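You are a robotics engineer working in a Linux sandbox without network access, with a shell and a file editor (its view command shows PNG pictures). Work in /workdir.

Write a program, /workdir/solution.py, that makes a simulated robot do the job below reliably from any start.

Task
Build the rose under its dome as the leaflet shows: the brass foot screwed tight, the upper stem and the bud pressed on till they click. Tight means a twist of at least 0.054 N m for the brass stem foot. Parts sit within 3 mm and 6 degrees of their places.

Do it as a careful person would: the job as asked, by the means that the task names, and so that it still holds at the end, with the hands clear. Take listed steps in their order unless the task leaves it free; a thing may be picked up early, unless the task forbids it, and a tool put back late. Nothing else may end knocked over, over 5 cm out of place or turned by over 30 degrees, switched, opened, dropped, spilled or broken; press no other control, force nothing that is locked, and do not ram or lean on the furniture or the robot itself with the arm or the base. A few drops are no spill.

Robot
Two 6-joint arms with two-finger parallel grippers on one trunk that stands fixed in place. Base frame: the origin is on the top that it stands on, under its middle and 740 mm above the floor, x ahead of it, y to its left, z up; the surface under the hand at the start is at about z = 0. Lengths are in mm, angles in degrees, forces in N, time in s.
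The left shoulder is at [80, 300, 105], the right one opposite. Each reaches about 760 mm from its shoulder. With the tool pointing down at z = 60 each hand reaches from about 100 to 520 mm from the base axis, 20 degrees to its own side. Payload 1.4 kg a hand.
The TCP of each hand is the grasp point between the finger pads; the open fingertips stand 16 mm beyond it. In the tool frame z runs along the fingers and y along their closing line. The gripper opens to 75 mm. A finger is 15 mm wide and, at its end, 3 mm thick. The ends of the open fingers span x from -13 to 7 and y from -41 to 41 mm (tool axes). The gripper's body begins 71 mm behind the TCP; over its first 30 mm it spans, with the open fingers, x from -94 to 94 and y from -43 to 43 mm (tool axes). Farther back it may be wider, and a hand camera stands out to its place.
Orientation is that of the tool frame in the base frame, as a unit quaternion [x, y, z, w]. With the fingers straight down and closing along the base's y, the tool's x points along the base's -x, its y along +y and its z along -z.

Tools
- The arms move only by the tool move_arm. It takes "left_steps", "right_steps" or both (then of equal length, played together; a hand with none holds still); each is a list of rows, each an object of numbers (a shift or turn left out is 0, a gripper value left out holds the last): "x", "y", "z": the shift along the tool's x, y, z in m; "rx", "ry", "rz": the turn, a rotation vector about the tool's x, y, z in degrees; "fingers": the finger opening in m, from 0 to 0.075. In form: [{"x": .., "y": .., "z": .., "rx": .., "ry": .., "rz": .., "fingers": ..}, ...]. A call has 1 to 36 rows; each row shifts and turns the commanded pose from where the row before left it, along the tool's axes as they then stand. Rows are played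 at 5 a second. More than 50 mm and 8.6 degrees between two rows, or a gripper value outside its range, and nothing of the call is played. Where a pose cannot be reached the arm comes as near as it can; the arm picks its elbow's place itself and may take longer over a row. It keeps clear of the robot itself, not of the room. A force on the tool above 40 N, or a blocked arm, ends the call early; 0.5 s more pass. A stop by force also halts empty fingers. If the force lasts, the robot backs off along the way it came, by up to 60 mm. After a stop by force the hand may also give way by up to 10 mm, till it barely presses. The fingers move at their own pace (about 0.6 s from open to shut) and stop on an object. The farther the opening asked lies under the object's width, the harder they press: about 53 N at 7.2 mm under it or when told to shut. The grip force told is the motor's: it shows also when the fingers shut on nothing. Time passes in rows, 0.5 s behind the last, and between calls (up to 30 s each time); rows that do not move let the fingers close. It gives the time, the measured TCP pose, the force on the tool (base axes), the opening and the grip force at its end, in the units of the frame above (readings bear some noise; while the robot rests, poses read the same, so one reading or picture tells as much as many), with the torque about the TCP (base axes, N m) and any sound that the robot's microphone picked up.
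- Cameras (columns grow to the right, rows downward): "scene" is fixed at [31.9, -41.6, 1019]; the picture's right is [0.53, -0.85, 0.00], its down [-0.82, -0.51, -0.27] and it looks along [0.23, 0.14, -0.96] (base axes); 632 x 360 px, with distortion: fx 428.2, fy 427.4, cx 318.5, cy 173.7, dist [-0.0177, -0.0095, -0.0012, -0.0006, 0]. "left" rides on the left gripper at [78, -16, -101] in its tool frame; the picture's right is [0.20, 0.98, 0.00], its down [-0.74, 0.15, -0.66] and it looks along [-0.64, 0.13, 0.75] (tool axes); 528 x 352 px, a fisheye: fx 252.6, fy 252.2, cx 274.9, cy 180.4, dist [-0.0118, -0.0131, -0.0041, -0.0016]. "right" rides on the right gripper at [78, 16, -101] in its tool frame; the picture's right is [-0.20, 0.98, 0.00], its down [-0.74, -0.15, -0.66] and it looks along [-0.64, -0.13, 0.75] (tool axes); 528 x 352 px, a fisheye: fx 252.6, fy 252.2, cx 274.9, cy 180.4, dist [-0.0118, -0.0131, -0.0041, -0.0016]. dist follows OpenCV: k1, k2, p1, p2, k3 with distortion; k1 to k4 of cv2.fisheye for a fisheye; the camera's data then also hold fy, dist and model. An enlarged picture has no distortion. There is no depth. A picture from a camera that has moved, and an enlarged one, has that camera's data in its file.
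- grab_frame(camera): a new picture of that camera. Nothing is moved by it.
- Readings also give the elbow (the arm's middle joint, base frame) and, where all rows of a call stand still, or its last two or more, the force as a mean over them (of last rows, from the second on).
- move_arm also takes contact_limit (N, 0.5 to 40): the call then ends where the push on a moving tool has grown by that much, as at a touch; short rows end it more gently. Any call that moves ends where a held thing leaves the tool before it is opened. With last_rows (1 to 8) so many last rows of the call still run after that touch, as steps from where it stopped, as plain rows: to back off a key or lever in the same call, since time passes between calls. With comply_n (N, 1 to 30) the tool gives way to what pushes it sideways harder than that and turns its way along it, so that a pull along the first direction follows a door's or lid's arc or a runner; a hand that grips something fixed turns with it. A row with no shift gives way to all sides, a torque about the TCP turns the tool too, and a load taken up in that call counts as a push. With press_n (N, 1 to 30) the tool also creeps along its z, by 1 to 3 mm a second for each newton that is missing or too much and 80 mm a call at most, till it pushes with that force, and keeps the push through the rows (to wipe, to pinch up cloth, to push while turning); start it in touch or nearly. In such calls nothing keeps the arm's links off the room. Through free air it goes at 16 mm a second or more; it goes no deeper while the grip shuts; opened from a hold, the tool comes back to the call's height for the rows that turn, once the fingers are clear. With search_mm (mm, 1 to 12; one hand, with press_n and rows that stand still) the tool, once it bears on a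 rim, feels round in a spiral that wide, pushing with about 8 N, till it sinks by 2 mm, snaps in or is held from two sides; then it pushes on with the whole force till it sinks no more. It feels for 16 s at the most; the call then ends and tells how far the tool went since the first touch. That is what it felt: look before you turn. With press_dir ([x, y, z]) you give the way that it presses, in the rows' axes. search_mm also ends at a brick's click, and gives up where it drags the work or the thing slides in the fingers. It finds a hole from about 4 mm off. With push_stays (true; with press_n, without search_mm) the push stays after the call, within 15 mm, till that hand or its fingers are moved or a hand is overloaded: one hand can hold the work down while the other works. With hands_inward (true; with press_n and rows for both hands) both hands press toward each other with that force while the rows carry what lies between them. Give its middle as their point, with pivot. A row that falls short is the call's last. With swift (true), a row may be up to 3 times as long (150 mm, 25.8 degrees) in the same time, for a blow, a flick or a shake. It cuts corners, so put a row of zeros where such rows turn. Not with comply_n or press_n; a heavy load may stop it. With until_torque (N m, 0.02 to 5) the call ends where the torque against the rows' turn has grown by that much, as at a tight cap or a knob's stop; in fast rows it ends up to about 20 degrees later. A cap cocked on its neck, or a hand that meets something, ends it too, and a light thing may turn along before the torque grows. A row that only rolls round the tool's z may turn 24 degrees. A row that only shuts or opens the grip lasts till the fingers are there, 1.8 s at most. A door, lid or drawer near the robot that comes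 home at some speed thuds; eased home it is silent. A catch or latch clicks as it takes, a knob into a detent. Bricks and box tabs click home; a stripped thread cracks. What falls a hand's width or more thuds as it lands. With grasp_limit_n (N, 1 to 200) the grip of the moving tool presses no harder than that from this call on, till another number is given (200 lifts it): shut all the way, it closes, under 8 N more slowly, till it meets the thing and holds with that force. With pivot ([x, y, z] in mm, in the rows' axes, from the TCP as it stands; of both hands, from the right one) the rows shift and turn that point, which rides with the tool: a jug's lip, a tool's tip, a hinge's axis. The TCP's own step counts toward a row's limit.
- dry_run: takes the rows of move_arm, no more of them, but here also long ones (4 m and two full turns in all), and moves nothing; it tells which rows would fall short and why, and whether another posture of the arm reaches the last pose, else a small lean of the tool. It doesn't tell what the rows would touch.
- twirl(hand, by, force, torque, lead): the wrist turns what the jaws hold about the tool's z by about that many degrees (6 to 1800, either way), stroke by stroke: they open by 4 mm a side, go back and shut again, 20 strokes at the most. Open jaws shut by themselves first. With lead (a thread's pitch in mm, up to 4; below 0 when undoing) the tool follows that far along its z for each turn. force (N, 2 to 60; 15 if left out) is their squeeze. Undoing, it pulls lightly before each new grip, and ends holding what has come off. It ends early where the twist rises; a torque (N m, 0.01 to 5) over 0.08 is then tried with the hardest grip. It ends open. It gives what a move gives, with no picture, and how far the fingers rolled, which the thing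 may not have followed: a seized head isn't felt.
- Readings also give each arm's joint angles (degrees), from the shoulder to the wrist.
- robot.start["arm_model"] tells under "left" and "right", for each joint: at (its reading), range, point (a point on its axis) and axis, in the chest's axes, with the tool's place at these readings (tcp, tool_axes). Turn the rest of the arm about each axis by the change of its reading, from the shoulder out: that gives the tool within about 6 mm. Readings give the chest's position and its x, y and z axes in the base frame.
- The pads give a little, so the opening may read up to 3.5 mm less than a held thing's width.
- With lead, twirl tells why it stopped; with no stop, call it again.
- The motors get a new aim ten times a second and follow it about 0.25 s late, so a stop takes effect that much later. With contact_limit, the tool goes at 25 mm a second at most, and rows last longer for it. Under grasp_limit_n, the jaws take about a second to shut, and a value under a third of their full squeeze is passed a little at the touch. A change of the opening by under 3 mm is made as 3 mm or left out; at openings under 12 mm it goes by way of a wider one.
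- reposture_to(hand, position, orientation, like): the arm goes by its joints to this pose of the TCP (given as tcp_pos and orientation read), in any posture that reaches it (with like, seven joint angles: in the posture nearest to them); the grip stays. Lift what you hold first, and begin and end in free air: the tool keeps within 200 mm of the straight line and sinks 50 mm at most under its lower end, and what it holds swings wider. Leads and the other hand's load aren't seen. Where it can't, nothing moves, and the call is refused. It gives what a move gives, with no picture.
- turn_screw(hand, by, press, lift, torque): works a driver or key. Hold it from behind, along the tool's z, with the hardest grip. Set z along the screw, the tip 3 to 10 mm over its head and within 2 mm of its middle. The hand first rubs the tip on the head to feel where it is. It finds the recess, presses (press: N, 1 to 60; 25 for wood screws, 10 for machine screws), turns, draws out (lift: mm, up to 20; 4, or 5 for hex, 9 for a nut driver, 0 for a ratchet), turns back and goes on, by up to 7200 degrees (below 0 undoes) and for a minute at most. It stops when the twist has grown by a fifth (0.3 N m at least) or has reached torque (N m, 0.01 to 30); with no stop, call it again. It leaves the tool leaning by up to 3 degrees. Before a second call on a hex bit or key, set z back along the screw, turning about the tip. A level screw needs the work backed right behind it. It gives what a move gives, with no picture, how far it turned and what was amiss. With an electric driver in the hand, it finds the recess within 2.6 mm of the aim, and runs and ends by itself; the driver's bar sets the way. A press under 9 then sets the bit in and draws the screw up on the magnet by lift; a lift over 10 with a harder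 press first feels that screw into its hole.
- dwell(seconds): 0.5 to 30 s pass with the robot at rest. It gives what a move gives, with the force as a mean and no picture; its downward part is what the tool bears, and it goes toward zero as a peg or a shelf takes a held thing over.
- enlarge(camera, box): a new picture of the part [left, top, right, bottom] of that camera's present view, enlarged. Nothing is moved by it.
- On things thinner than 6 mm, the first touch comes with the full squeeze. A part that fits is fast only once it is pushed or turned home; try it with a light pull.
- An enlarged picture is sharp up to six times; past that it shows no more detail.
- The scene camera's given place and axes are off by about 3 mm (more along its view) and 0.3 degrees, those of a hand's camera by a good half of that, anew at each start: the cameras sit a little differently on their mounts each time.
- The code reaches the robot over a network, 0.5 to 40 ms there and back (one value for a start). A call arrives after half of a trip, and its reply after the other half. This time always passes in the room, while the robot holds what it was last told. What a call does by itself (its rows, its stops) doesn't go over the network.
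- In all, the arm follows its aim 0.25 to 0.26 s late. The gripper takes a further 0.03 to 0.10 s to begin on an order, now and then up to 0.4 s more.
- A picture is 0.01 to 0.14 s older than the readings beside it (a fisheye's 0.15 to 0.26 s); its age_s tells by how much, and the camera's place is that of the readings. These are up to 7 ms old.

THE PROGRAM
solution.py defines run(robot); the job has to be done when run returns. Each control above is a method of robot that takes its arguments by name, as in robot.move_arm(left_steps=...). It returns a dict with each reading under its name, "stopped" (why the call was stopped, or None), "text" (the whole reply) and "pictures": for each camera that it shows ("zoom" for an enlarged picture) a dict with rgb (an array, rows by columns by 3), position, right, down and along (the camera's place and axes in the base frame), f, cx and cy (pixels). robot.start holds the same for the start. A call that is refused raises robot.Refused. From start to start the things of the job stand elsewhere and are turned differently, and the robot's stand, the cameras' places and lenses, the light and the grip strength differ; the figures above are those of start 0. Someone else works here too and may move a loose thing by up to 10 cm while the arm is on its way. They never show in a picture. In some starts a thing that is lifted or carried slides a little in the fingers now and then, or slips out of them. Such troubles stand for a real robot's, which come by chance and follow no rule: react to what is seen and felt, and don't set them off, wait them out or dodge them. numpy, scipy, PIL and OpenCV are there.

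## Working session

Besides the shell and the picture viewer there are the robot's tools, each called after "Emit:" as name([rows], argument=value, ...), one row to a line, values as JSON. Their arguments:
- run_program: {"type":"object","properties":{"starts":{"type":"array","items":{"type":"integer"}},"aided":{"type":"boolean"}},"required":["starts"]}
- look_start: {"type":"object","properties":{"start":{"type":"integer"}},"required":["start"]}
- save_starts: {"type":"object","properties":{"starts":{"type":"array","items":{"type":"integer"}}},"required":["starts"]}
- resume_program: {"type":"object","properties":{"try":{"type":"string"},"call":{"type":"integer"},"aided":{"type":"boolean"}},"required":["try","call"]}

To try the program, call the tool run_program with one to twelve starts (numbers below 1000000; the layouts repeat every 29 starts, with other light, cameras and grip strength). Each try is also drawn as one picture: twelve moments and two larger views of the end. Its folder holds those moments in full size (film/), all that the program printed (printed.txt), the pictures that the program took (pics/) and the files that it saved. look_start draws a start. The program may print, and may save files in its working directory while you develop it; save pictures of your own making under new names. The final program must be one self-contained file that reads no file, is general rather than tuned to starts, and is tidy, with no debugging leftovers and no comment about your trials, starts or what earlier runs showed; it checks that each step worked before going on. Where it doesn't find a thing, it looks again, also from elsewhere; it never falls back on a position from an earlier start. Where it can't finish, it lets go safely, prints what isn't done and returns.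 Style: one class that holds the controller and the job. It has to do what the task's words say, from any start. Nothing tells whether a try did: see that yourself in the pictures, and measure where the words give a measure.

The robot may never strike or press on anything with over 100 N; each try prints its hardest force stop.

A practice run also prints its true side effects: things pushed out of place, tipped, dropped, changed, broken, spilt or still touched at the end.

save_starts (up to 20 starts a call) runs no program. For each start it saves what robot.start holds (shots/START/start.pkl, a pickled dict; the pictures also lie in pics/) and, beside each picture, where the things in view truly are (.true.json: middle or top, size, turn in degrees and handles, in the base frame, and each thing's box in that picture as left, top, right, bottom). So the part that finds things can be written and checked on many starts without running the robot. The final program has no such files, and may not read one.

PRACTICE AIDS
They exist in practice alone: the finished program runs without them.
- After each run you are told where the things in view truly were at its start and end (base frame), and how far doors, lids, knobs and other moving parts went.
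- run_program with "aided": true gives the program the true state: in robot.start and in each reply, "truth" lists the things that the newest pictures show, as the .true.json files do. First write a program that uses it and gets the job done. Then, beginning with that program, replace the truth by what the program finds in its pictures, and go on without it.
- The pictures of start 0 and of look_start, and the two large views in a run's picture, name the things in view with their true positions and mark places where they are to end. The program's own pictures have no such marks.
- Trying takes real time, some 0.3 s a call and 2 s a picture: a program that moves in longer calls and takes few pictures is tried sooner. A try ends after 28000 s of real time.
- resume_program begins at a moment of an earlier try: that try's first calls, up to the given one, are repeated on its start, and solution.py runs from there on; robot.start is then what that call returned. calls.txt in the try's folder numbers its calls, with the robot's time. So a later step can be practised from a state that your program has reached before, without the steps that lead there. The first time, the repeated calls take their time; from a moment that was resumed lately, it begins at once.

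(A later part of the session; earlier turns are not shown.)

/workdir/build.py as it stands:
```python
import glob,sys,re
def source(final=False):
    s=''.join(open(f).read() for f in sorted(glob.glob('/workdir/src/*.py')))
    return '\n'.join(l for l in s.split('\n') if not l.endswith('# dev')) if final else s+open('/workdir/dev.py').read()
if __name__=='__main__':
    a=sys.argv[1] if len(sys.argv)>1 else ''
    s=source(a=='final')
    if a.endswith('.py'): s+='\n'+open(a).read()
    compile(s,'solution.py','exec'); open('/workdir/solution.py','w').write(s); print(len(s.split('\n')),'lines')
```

```bash
cd /workdir; ls; wc -l src/*.py dev.py build.py
```

```text
base.py
build.py
dev.py
exp.py
fit.py
lab.py
mont.py
off.py
pics
runs
see.py
shots
solution.py
src
start0
t1.py
t2.py
t3.py
t4.py
t5.py
t6.py
tmp
views.py
vis.py
x1.py
x10.py
x11.py
x2.py
x3.py
x4.py
x5.py
x6.py
x7.py
x8.py
x9.py
xl.py
   267 src/a_geometry.py
   142 src/b_parts.py
   365 src/c_vision.py
   358 src/d_motion.py
   250 src/e_look.py
   167 src/f_find.py
   126 src/g_plan.py
   251 src/h_handle.py
   102 src/i_job.py
    74 dev.py
     9 build.py
  2111 total
```

```bash
cd /workdir; cat src/a_geometry.py src/b_parts.py; cat dev.py build.py
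```

```text
"""Builds the rose under its dome with two soft arms, guided by their hand cameras.

Lengths are in mm, angles in degrees, forces in N; poses are 4 x 4 matrices in the base frame.
The arms calibrate themselves on the plinth. Every part is modelled as a solid of revolution
whose outline is fitted to enlarged pictures, on the table and again in the hand.
"""
import re
from contextlib import suppress
from itertools import product
from types import SimpleNamespace

import cv2
import numpy as np
from scipy.optimize import least_squares
from scipy.sparse.csgraph import dijkstra
from scipy.spatial.transform import Rotation

HANDS = ('left', 'right')
SIDE = {'left': -1, 'right': 1}
OTHER = {'left': 'right', 'right': 'left'}
UP = np.array([0., 0., 1.])
DOWNWARD = np.diag([-1., 1., -1.])

# The arm: joint ranges, and how each joint gives way.
LOWER = np.array([-120, -50, 28, -88, 14, -118.])
UPPER = np.array([120, 118, 158, 88, 166, 118.])
FRICTION = np.array([0.6, 0.6, 1.05, 1.3, 1., 0.8])
SCATTER = np.array([0.1, 0.25, 0.25, 0.14, 0.1, 0.12])
BACKLASH = np.array([0.19, 0.06, 0.06, 0.11, 0.1, 0.])
STIFFNESS = np.array([80., 80., 80., 10., 10., 10.])
LEVERS = np.array([5.5, 6., 5.5, 4., 3., 1.6])
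WRIST_TO_TCP = np.array([44., 0., 166.3])
TOOL_AT_ZERO = np.array([[0., 0., 1.], [0., 1., 0.], [-1., 0., 0.]])

# What the readings don't tell, as usual values and spreads: joint offsets, shift and turn of the camera,
# bending of shoulder, elbow and wrist under weight, shift and lean of the arm's base.
USUAL_ERRORS = np.r_[0.15, 0.3, np.zeros(10), 0.035, 0.04, 0.17, -0.3, 0, -0.4, 0, -0.77]
ERROR_SPREAD = np.r_[0.35, 0.25, 0.25, [2.5] * 3, [0.4] * 3, [0.2] * 3, 0.02, 0.05, 0.15, [1.] * 3, 0.18, 0.25]

# High postures from which a hand's camera overlooks the table.
HOME = np.array([0, -22, 80, 80, 90, -55.])
LOOKOUTS = np.array([(15, -10, 85, 83, 115, -90), (60, -20, 90, 83, 115, -90), (45, -20, 90, 83, 90, 0),
                     (20, -10, 85, 83, 75, 90)], float)

# A finger, slice by slice from its tip: z, x of its back, x of its front, thickness.
FINGER = np.array([(16, -5, 7, 3), (4, -14, 7, 6), (-9, -24, 7, 10), (-20, -33, 7, 13), (-30, -42, 7, 17),
                   (-43, -58, 7, 22), (-51, -77, 7, 26), (-60, -94, 7, 29), (-75, -94, 7, 29)], float)


def unit(v):
    v = np.asarray(v, float)
    return v / (np.linalg.norm(v, axis=-1, keepdims=True) + 1e-12)


def norm(v):
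    return np.linalg.norm(v, axis=-1)


def turn(axis, angle):
    """Rotation matrices about the x, y or z axis (0, 1, 2)."""
    a = np.radians(angle)
    i, j = (axis + 1) % 3, (axis + 2) % 3
    R = np.zeros(np.shape(a) + (3, 3))
    R[..., axis, axis] = 1
    R[..., i, i] = R[..., j, j] = np.cos(a)
    R[..., j, i] = np.sin(a)
    R[..., i, j] = -np.sin(a)
    return R


def rotation(vector):
    return Rotation.from_rotvec(vector, degrees=True).as_matrix()


def rotvec(R):
    return Rotation.from_matrix(R).as_rotvec(degrees=True)


def angle_between(a, b):
    return np.degrees(np.arccos(np.clip((unit(a) * unit(b)).sum(-1), -1, 1)))


def tilt_of(T):
    return angle_between(T[..., :3, 2], UP)


def heading_of(v):
    return np.degrees(np.arctan2(v[..., 1], v[..., 0]))


def swing(a, b):
    """The smallest rotation that takes direction a to direction b."""
    return rotation(unit(np.cross(a, b)) * angle_between(a, b))


def pose(R=None, p=(0, 0, 0)):
    R, p = np.eye(3) if R is None else np.asarray(R), np.asarray(p, float)
    T = np.zeros(np.broadcast_shapes(R.shape[:-2], p.shape[:-1]) + (4, 4))
    T[..., :3, :3], T[..., :3, 3], T[..., 3, 3] = R, p, 1
    return T


def inverse(T):
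    return np.linalg.inv(T)


def apply(T, points):
    return np.asarray(points, float) @ np.swapaxes(T[..., :3, :3], -1, -2) + (
        T[..., None, :3, 3] if np.ndim(points) > 1 else T[..., :3, 3])


def shifted(T, by):
    return pose(None, by) @ T


def backed(T, by):
    """Tool poses drawn back along their fingers."""
    return T @ pose(None, -by * UP)


def ring(radius, height=0., count=48):
    """Corners of a level circle; the last is the first again."""
    return radius * turn(2, np.linspace(0, 360, count + 1))[:, :, 0] + height * UP


def grid(*values):
    """All combinations of the values, one flat array for each."""
    return [g.ravel() for g in np.meshgrid(*[np.asarray(v, float) for v in values], indexing='ij')]


def arm_base(hand):
    return np.array([60., -300. * SIDE[hand], 105.])


def chain(hand, q):
    """Tool pose for joint angles q, with shoulder, elbow, forearm end, wrist and wrist motor."""
    q, side = np.moveaxis(np.asarray(q, float), -1, 0), SIDE[hand]
    R = turn(2, side * q[0])
    shoulder = arm_base(hand) + R @ [20., 0, 0]
    R = R @ turn(1, q[1])
    elbow = shoulder + R @ [0, 0, 264.]
    R = R @ turn(1, q[2] - 90)
    forearm = elbow + R @ [245., 0, 60]
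    R = R @ turn(1, q[3])
    wrist = forearm + R @ [74.1, 0, 0]
    motor = wrist + R @ [0, 0, 62.]
    R = R @ turn(2, -side * (q[4] - 90)) @ turn(0, side * q[5]) @ TOOL_AT_ZERO
    return pose(R, wrist + R @ WRIST_TO_TCP), (shoulder, elbow, forearm, wrist, motor)


def forward(hand, q):
    return chain(hand, q)[0]


def solve_joints(hand, T):
    """Joint angles for tool poses; NaN where the arm is too short."""
    side, R = SIDE[hand], T[..., :3, :3]
    w = T[..., :3, 3] - R @ WRIST_TO_TCP - arm_base(hand)
    heading = heading_of(w)
    M = turn(2, -heading) @ R @ TOOL_AT_ZERO.T
    yaw = np.degrees(np.arcsin(np.clip(M[..., 1, 0], -1, 1)))
    pitch = np.arctan2(-M[..., 2, 0], M[..., 0, 0])
    pitch = np.where(pitch < -2.1, pitch + 2 * np.pi, pitch)
    roll = np.degrees(np.arctan2(-M[..., 1, 2], M[..., 1, 1]))
    u = np.hypot(w[..., 0], w[..., 1]) - 20 - 74.1 * np.cos(pitch)
    v = w[..., 2] + 74.1 * np.sin(pitch)
    length = np.hypot(245, 60)
    c = (u * u + v * v - 264 ** 2 - length ** 2) / (2 * 264 * length)
    bend = np.arccos(np.where(abs(c) < 0.98, c, np.nan))
    lift = np.degrees(np.arctan2(u, v) - np.arctan2(length * np.sin(bend), 264 + length * c))
    elbow = np.degrees(bend + np.arctan2(60, 245))
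    wrist = np.degrees(pitch) - (lift + elbow - 90)
    return np.stack([side * heading, lift, elbow, wrist, 90 - side * yaw, side * roll], -1)


def jacobian(hand, q):
    """Shift (mm) and turn (degrees) of the tool for one degree of each joint."""
    T, U = forward(hand, q), forward(hand, q + 0.01 * np.eye(6))
    return np.c_[U[:, :3, 3] - T[:3, 3], rotvec(U[:, :3, :3] @ T[:3, :3].T)].T / 0.01


def weight_torques(hand, q):
    """Roughly what the arm's own weight puts on shoulder, elbow and wrist (N m)."""
    T, (shoulder, elbow, forearm, wrist, _) = chain(hand, q)
    out = unit((shoulder - arm_base(hand)))
    masses = [(1.4, (shoulder + elbow) / 2), (1., (elbow + forearm) / 2), (1.4, wrist + 35 * T[..., :3, 2])]
    return np.stack([sum(m * ((p - joint) * out).sum(-1) for m, p in masses[k:]) * 0.00981
                     for k, joint in enumerate((shoulder, elbow, forearm))], -1)


def lag_terms(hand, q, directions):
    """What a joint's lag behind its command depends on: its direction, and the weight it bears."""
    load = weight_torques(hand, q) @ np.eye(6)[1:4]
    return np.stack([directions, directions * abs(load), load, np.ones(6)], -1)


def yielding(hand, q, force, point):
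    """How far the commands must lead the joints for a point of the tool to push with a force."""
    J = jacobian(hand, q)
    lever = forward(hand, q)[:3, :3] @ point
    torques = np.degrees(J[:3].T @ force) / 1000 + J[3:].T @ np.cross(lever, force) / 1000
    return np.degrees(torques / STIFFNESS)


def finger_points(opening):
    """Points on both fingers in the tool frame: [finger, slice, point, xyz]."""
    z, back, front, thick = FINGER.T
    xs = [(front, 0), (front, 1), ((front + back) / 2, 0), ((front + back) / 2, 1), (back, 0), (back, 0.7)]
    return np.array([np.stack([np.c_[x, s * (opening / 2 + k * thick), z] for x, k in xs], 1) for s in (-1, 1)])


def hand_spheres(hand, opening):
    """Centres and radii of points and spheres that cover the hand, in the tool frame."""
    fingers = finger_points(opening).reshape(-1, 3)
    body = [(x, y, -82, 14) for x in (-82, -44, -6) for y in (-36, 0, 36)]
    body += [(-44, 0, -115, 32), (-44, 0, -145, 32), (15, 0, -118, 9), (40, 8 * SIDE[hand], -116, 9),
             (62, 12 * SIDE[hand], -114, 9), (86, 17 * SIDE[hand], -110, 21)]
    spheres = np.r_[np.c_[fingers, np.zeros(len(fingers))], body]
    return spheres[:, :3], spheres[:, 3]


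def arm_spheres(hand, q, opening):
    """Centres and radii of spheres that cover the hand and the arm, and how many are the hand's."""
    T, (shoulder, elbow, forearm, wrist, motor) = chain(hand, q)
    local, radii = hand_spheres(hand, opening)
    links = [(wrist, 36), (motor, 40), (forearm, 42)]
    links += [(forearm + (elbow - forearm) * t, 45) for t in (0.2, 0.4, 0.6, 0.8, 1)]
    links += [(elbow + (shoulder - elbow) * t, 42) for t in (0.2, 0.4, 0.6, 0.8, 1)]
    centres = np.concatenate([apply(T, local), np.stack([p for p, _ in links], -2)], -2)
    return centres, np.r_[radii, [r for _, r in links]], len(local)


def sphere_gap(a, a_radii, b, b_radii):
    """The least gap between two sets of spheres."""
    squares = (a * a).sum(-1)[..., None] - 2 * a @ np.swapaxes(b, -1, -2) + (b * b).sum(-1)[..., None, :]
    return (np.sqrt(np.maximum(squares, 0)) - a_radii[:, None] - b_radii).min((-1, -2))


def box_distance(points, T, half):
    d = abs((points - T[:3, 3]) @ T[:3, :3]) - half
    return norm(np.maximum(d, 0)) + np.minimum(d.max(-1), 0)


def cylinder_distance(points, T, radius, bottom, top):
    v = points - T[:3, 3]
    height = v @ T[:3, 2]
    out = np.sqrt(np.maximum((v * v).sum(-1) - height ** 2, 0)) - radius
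    up = np.maximum(bottom - height, height - top)
    return np.hypot(np.maximum(out, 0), np.maximum(up, 0)) + np.minimum(np.maximum(out, up), 0)


def between(A, B, fractions):
    """Poses on the straight line from A to B."""
    t = np.asarray(fractions, float)[:, None]
    return pose(rotation(t * rotvec(B[:3, :3] @ A[:3, :3].T)) @ A[:3, :3], A[:3, 3] + t * (B[:3, 3] - A[:3, 3]))


def subdivide(corners, step):
    """Joint angles along a polygon, at most step degrees apart."""
    pieces = [np.linspace(a, b, 2 + int(abs(b - a).max() / step))[1:] for a, b in zip(corners, corners[1:])]
    return np.concatenate([corners[:1]] + pieces)


def eased(count):
    """Fractions of a way that begins and ends gently."""
    t = np.arange(1, count + 1) / count
    return t - np.sin(2 * np.pi * t) / 7


AREA = ((60., 590.), (-520., 600.))
CELL = 2.
BOARD_TOP = 9.
BOARD_HALF = np.array([135., 310., BOARD_TOP])
BOARD_PEGS = np.array([(60, 235), (40, 136), (-60, -226)], float)
LEAFLET_HALF = np.array([40., 220., 160.])
GREEN, RED, BRASS = 1, 2, 3
ABOVE_DOME = 200.
ABOVE_PARTS = 60.
STANDOFF = 32.
LIFT = 42.
AMPLE = 14.
SPINS = np.arange(0, 360, 10.)


def solid(profile, regular=999, wires=(), **details):
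    """A solid of revolution: (radius, height) from the middle of its foot to its top, and further edges.

    Above the height called regular its outline is too ragged to be fitted."""
    profile = np.array(profile, float)
    return SimpleNamespace(profile=profile, radius=profile[:, 0].max(), middle=profile[:, 1].max() / 2,
                           regular=regular, wires=wires, **details)


def painted(profile, paints, **details):
    """A solid with convex patches of colour: paints gives each colour from a height on."""
    shape = solid(profile, **details)
    bands = [(a, b) for a, b in zip(shape.profile, shape.profile[1:]) if b[1] > a[1]]
    patches = [np.r_[ring(*a, 12), ring(*b, 12)] for a, b in bands] + [np.resize(w, (26, 3)) for w in shape.wires]
    shape.patches = np.array(patches)
    shape.paints = [[colour for start, colour in paints if start <= p[:, 2].min()][-1] for p in patches]
    return shape


def hold(height, depth, width, opening, force, release=None):
    """A way to grip: height on the part, depth along the fingers, width there, opening before, force, and after."""
    return SimpleNamespace(height=height, depth=depth, width=width, opening=opening, force=force,
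                           release=release or opening)


SOCKET = [(0, 8), (2.8, 8), (2.8, 1.9), (4.7, 0), (7, 0), (7, 10.5)]
BLADE_EDGE = np.array([(8.2, 4.2, 5.3), (11.6, 7.6, 7.5), (15.5, 10.5, 9.5), (20.3, 12.3, 11.3), (25.2, 12.3, 12.1),
                       (30, 10.9, 12.4), (33.9, 8.4, 12.6), (37.3, 5, 12.2), (40.3, 0, 11)])
BLADE = np.r_[BLADE_EDGE, BLADE_EDGE[-2::-1] * [1, -1, 1]]

# hull: cylinders (radius, bottom, top) round the part. seat: its height on the plinth. entry: how far above its
# seat it meets what it goes on. stop: how far above its seat it is lowered. rests: the tilts at which it may lie.
# grip and tilts: how it is held for mounting. below and above: how it is passed from hand to hand.
PARTS = {
    'plinth': solid([
        (0, 0.5), (61.2, 0.5), (62.65, 2), (62.65, 9.8), (62.15, 11.4), (60.85, 12.9), (58.9, 14), (56.3, 14.7),
        (53.4, 15), (47.75, 15), (47.75, 19.9), (45.15, 23.1), (7.35, 23.1), (7.35, 35), (6.4, 36), (2.8, 36),
        (2.8, 43.4), (1.8, 45), (0, 45)], title='plinth', hull=[(63, 0, 15), (48, 15, 23), (8, 23, 45)], seat=0),
    'moss': painted(
        [(8.4, 0), (27.5, 0), (29, 4), (27.6, 9), (21.4, 11.8), (8.4, 12), (8.4, 0)], [(0, GREEN)],
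        title='moss ring', hull=[(29, 0, 12)], seat=23.1, entry=22, stop=0.8, weight=0.1, rests=(0, 180),
        grip=hold(6, 13, 56, 72, 6), tilts=(0, 6, 12), below=hold(6, 13, 56, 72, 6), above=hold(6, 13, 56, 72, 6)),
    'foot': painted([
        (0, 8), (3.2, 8), (3.2, 2), (4.6, 0), (9.7, 0), (9.7, 15.5), (8.9, 15.5), (6, 19.1), (3.5, 19.1), (3.5, 33.1),
        (6.1, 35.1), (6.1, 36.2), (3.3, 36.2), (3.3, 46.7), (2.2, 46.7), (2.2, 53.2), (1, 56.1), (0, 56.1)],
        [(0, BRASS), (19, GREEN)], title='brass foot', hull=[(10, 0, 19), (6, 19, 37), (3.5, 37, 56)], seat=36,
        entry=9, stop=4.8, weight=0.3, rests=(0, 98), grip=hold(9, 12.3, 18, 32, 20), tilts=(0, 6, 12),
        below=hold(7.5, 12.3, 18, 32, 20), above=hold(42.5, 12, 6, 22, 25)),
    'leaf': painted(
        [(3.7, 0), (7.4, 0), (7.4, 9.4), (6.9, 10.1), (3.7, 10.1), (3.7, 0)], [(0, GREEN)], title='leaf trio',
        wires=[BLADE @ turn(2, a) for a in (0, 120, 240)], hull=[(7.5, 0, 10), (41, 4, 13)], seat=72.2, entry=20,
        stop=5, weight=0.05, rests=(0, 25, 180), grip=hold(8.5, 13.5, 13.6, 21, 15, 19), tilts=(0, 6, 12),
        below=hold(1.5, 14, 13.6, 21, 15), above=hold(8.5, 13.5, 13.6, 21, 15, 19)),
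    'stem': painted(SOCKET + [
        (6.4, 11.1), (3.6, 11.1), (3.6, 15.1), (8.5, 19.1), (8.5, 28.3), (3.4, 28.3), (3.4, 34.8), (2.3, 34.8),
        (2.3, 41.1), (1.3, 43.6), (0, 43.6)], [(0, GREEN)], title='upper stem', hull=[(8.5, 0, 28), (3.5, 28, 44)],
        seat=82.7, entry=9.5, stop=2, weight=0.05, rests=(0, 86, 112), grip=hold(23.5, 12.3, 16, 32, 30),
        tilts=(6, 0, 12, 18, 24), below=hold(4.5, 12.3, 13, 28, 20), above=hold(24.5, 12.3, 16, 32, 20)),
    'cup': painted([
        (3.8, 0), (9, 0), (13, 1.3), (16.8, 3), (19.5, 4.8), (22, 7), (24.6, 9.8), (26.9, 13), (28.8, 16.4),
        (33.5, 27), (26, 27), (22, 17.1), (7, 2.9), (7, 5.8), (3.8, 5.8), (3.8, 0)], [(0, RED)], regular=17,
        title='petal cup', hull=[(18, 0, 6), (29, 6, 26)], seat=110.5, entry=16, stop=0.8, weight=0.1,
        rests=(0, 30, 180), grip=hold(25, 6, 58, 75, 6), tilts=(0, 6, 12, 18, 24, 30),
        below=hold(20, 12, 58, 75, 6), above=hold(25, 6, 58, 75, 6)),
    'bud': painted(
        SOCKET + [(12.6, 13), (16, 17), (18.1, 22), (19.25, 28), (18.3, 34.8), (12.8, 41), (0, 41)],
        [(0, GREEN), (10, RED)], regular=30, title='bud', hull=[(7, 0, 11), (19, 11, 41)], seat=117.5, entry=9,
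        stop=2, weight=0.15, rests=(0, 64, 180), grip=hold(29.5, 12, 36.5, 50, 30), tilts=(18, 12, 24, 30, 36),
        below=hold(4.5, 12.3, 13, 28, 25), above=hold(29.5, 12, 36.5, 50, 20)),
    'dome': solid([
        (49.5, 0), (51.8, 0), (51.8, 4.8), (51.4, 4.8), (51.4, 114), (49.7, 124.4), (44.6, 133.9), (36.4, 142.1),
        (25.7, 148.4), (15.9, 151.8), (10.9, 152.9), (5.9, 157), (5.9, 162), (12, 166), (12, 176), (6.5, 180.4),
        (0, 181)], title='dome', hull=[(53, 0, 134), (38, 134, 154), (12, 154, 181)], seat=15, entry=156, stop=1.2,
        weight=1., grip=hold(171, 6, 22.5, 44, 200), tilts=(45, 37, 53, 61, 69), below=None),
}
LOOSE = ('moss', 'foot', 'leaf', 'stem', 'cup', 'bud')
ORDER = (*LOOSE, 'dome')
CLICKING = ('stem', 'bud')

# The outer and the back edge of a finger that is wide open.
FINGER_EDGES = ([(6.07, 53.18, -31.45), (5.9, 45.13, -11.86), (5.56, 40.7, 14), (5.68, 40, 15.85), (5.69, 38.7, 15.85)],
                [(-19.72, 37.68, -0.34), (-44.52, 39.36, -27.66)])
FINGERS = SimpleNamespace(profile=None, middle=0,
                          wires=[np.array(edge) * [1, side, 1] for edge in FINGER_EDGES for side in (1, -1)])


def leaflet_pose(edge):
    """The pose of a box behind the leaflet's face, from the pose of its lower edge."""
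    return edge @ pose(turn(1, 26.8)) @ pose(None, [LEAFLET_HALF[0], 0, LEAFLET_HALF[2] - 15])


def grasp_pose(grip, tilt, spin):
    """The tool in a part's frame; a positive tilt lowers the camera beside the part."""
    R = turn(2, spin) @ turn(1, -np.asarray(tilt, float)) @ DOWNWARD
    return pose(R, grip.height * UP - R @ [1, 0, grip.depth])


def hull_points(name, gap=30.):
    """Points on a part's hull."""
    return np.concatenate([ring(radius, h, 8)[1:] for radius, bottom, top in PARTS[name].hull
                           for h in np.linspace(bottom, top, 2 + int((top - bottom) / gap))])


def assembly(names):
    """The plinth with these parts on it, as one solid."""
    pieces = [PARTS[name].profile + [0, PARTS[name].seat] for name in ['plinth', *names]]
    a, b = np.concatenate([p[:-1] for p in pieces]), np.concatenate([p[1:] for p in pieces])
    levels = np.unique(a[:, 1].round(3))
    heights = (levels[:, None] + [-1e-3, 1e-3]).ravel()
    t = (heights[:, None] - a[:, 1]) / (b[:, 1] - a[:, 1] + 1e-9)
    radii = np.where((t >= 0) & (t <= 1), a[:, 0] + t * (b[:, 0] - a[:, 0]), 0).max(1)
    outer = np.c_[radii, np.repeat(levels, 2)].astype(np.float32)
    return solid(cv2.approxPolyDP(outer, 0.08, False)[:, 0])


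def rest_poses(name, place):
    """Poses in which a part may lie with its middle over a place on the floor."""
    shape, poses = PARTS[name], []
    for tilt in shape.rests:
        yaw, spin = grid(np.arange(0, 360, 20 + 40 * bool(shape.wires)) if tilt % 180 else [0],
                         np.arange(0, 120, 20) if shape.wires else [0])
        R = turn(2, yaw) @ turn(1, tilt) @ turn(2, spin)
        lowest = (R[0] @ shape.patches.reshape(-1, 3).T)[2].min()
        poses += list(pose(R, place - R[..., 2] * shape.middle * [1, 1, 0] - lowest * UP))
    return poses


# ======== development only ========
import pickle, time, sys, traceback, os
np.set_printoptions(precision=2, suppress=True, linewidth=220)
NAMES = {'round plinth':'plinth','moss ring':'moss','brass stem foot':'foot','leaf trio':'leaf','upper stem':'stem','petal cup':'cup','inner bud':'bud','clear dome':'dome'}
LOG = open('dev.log','w'); COUNT=[0,0]; CALLS=[]
def note(self,*a,level=1):
    s='%3d %5.0f '%(COUNT[0],self.readings.get('clock',0))+' '.join('%.2f'%x if isinstance(x,(float,np.floating)) else str(x) for x in a)
    LOG.write((' ' if level>1 else '')+s+'\n'); LOG.flush()
    if level<1: print(s)
def show(self,view,items=(),label=''):
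    im=np.clip(view.image**2*np.where(view.free>0.99,1,.6)[...,None],0,255); im=np.clip(im*min(3,150/np.percentile(im,70)),0,255).astype(np.uint8).copy()
    for shape,T in items:
        try: _,uv,_,rim=outline(view,shape,T,3)
        except Exception: continue
        for (u,v),r in zip(uv,rim):
            if abs(u)<1e4 and abs(v)<1e4: cv2.circle(im,(int(round(u)),int(round(v))),0,(0,255,255) if r else (255,0,255),-1)
    cv2.putText(im,label,(4,im.shape[0]-8),0,.55,(255,255,0),1); COUNT[1]+=1
    cv2.imwrite('v%04d_%03d_%s.jpg'%(COUNT[0],COUNT[1],label.split(' ')[0]),im[...,::-1],[1,88])
def report(self,what,name,view,fit,T):
    U=T if fit is None else fit.pose
    self.show(view,[(PARTS[name],U)],'%s-%s %s'%(what.split(' ')[0],name,'none' if fit is None else '%.2f %.2f'%(fit.quality,getattr(fit,'likeness',0))))
    self.note(what,name,view.hand,*(['NONE',T[:3,3]] if fit is None else ['q',fit.quality,'like',float(getattr(fit,'likeness',0)),'shown',float(fit.shown),U[:3,3],'tilt',float(tilt_of(U)),'shift',U[:3,3]-T[:3,3],'turn',float(angle_between(U[:3,2],T[:3,2]))]))
RoseBuilder.note=note; RoseBuilder.show=show; RoseBuilder.report=report
_call=RoseBuilder.call
def call(self,tool,**k):
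    COUNT[0]+=1; r=_call(self,tool,**k)
    if 'truth' in r or 'truth' in self.readings:
        self.truth={**getattr(self,'truth',{}),**{NAMES.get(t['name'],t['name']):t for t in r.get('truth',[])}}
    extra=[l for l in r['text'].split('\n') if l and l.split(':')[0] not in self.readings and not l.startswith(('clock','chest','truth','left joints','right joints')) and 'times; it has' not in l]
    if extra and tool not in('grab_frame','enlarge'): self.note('TEXT',tool,' | '.join(extra)[:400])
    return r
RoseBuilder.call=call
_take=RoseBuilder.take
def take(self,*a,**k):
    v=_take(self,*a,**k); v.call=COUNT[0]; v.tool=self.tool(v.hand); v.opening=self.opening(v.hand)
    pickle.dump(dict({a:b for a,b in vars(v).items() if a not in('image','free','edges','paints')},things=dict(self.things),held=dict(self.held),built=list(self.built),board=self.board,truth=getattr(self,'truth',None),errors=self.errors[v.hand]),open('view%04d.pk'%COUNT[0],'wb'))
    return v
RoseBuilder.take=take
def checkpoint(self,name):
    st={a:([] if a=='glances' else b) for a,b in vars(self).items() if a!='robot'}; pickle.dump((COUNT[0],st),open('cp_%s.pk'%name,'wb')); self.note('checkpoint',name,COUNT[0])
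RoseBuilder.checkpoint=checkpoint
def restore(robot,path):
    n,st=pickle.load(open(path,'rb')); pm,pv=RoseBuilder.picture_mount,RoseBuilder.__dict__['picture_view']
    RoseBuilder.picture_mount=RoseBuilder.picture_view=lambda *a:None
    b=RoseBuilder(SimpleNamespace(start={**st['readings'],'pictures':dict(left=0,right=0)})); RoseBuilder.picture_mount,RoseBuilder.picture_view=pm,pv
    vars(b).update(st); b.robot=robot; COUNT[0]=n; return b
def true_things(self):
    out={}
    for n,t in self.truth.items():
        c=np.array(t['centre'],float)
        if n in PARTS: out[n]=pose(None,[c[0],c[1],round(t['foot_top_z'][0]/9)*9.]) if t['tilt']<45 else None
        if n=='rose dome board': self.board=pose(turn(2,t['yaw']+90),[c[0],c[1],0])
        if n=='rose dome leaflet': self.leaflet=leaflet_pose(pose(turn(2,t['yaw']+90),[c[0]-96,c[1],0]))
    return out
RoseBuilder.true_things=true_things
MOVES=[]
_follow=RoseBuilder.follow
def follow(self,hand,path,*a,**k):
    dirs=self.lead(hand,path)[1]; q0=self.links(hand); r=_follow(self,hand,path,*a,**k)
    J=jacobian(hand,self.read[hand]); tq=J[:3].T@np.array(self.readings[hand+'_ft_force'])*.057296+J[3:].T@np.array(self.readings[hand+'_moment'])
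    MOVES.append(dict(hand=hand,call=COUNT[0],goal=self.as_read(hand,np.array(path[-1])),q0=q0,links=self.links(hand),read=self.read[hand],aim=self.aim[hand],dirs=dirs,tq=tq,n=len(path),bias=self.biased[hand],drag=self.drag[hand],kw=k,held=self.held[hand] and self.held[hand].name))
    return r
RoseBuilder.follow=follow
def tr(b,*ns): return ' '.join('%s %s z%s yaw %s tilt %s;'%(n,b.truth[n]['centre'],b.truth[n]['foot_top_z'],b.truth[n]['yaw'],b.truth[n]['tilt']) for n in ns)
def fresh(b):
    n=RoseBuilder.picture_mount,RoseBuilder.__dict__['picture_view']; RoseBuilder.picture_mount=RoseBuilder.picture_view=lambda *a:None
    c=RoseBuilder(SimpleNamespace(start={**b.readings,'pictures':dict(left=0,right=0)})); RoseBuilder.picture_mount,RoseBuilder.picture_view=n
    b.drag,b.doubt=c.drag,c.doubt
    for h in HANDS: b.anchor(h)
def warm(b,h,n=8):
    for k in range(n): b.follow(h,np.linspace(b.joints(h),b.joints(h)+(-1)**k*np.array([1,-1,-1,1,1,1.]),3)[1:])
    print(b.drag[h].T)
import glob,sys,re
def source(final=False):
    s=''.join(open(f).read() for f in sorted(glob.glob('/workdir/src/*.py')))
    return '\n'.join(l for l in s.split('\n') if not l.endswith('# dev')) if final else s+open('/workdir/dev.py').read()
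if __name__=='__main__':
    a=sys.argv[1] if len(sys.argv)>1 else ''
    s=source(a=='final')
    if a.endswith('.py'): s+='\n'+open(a).read()
    compile(s,'solution.py','exec'); open('/workdir/solution.py','w').write(s); print(len(s.split('\n')),'lines')
```

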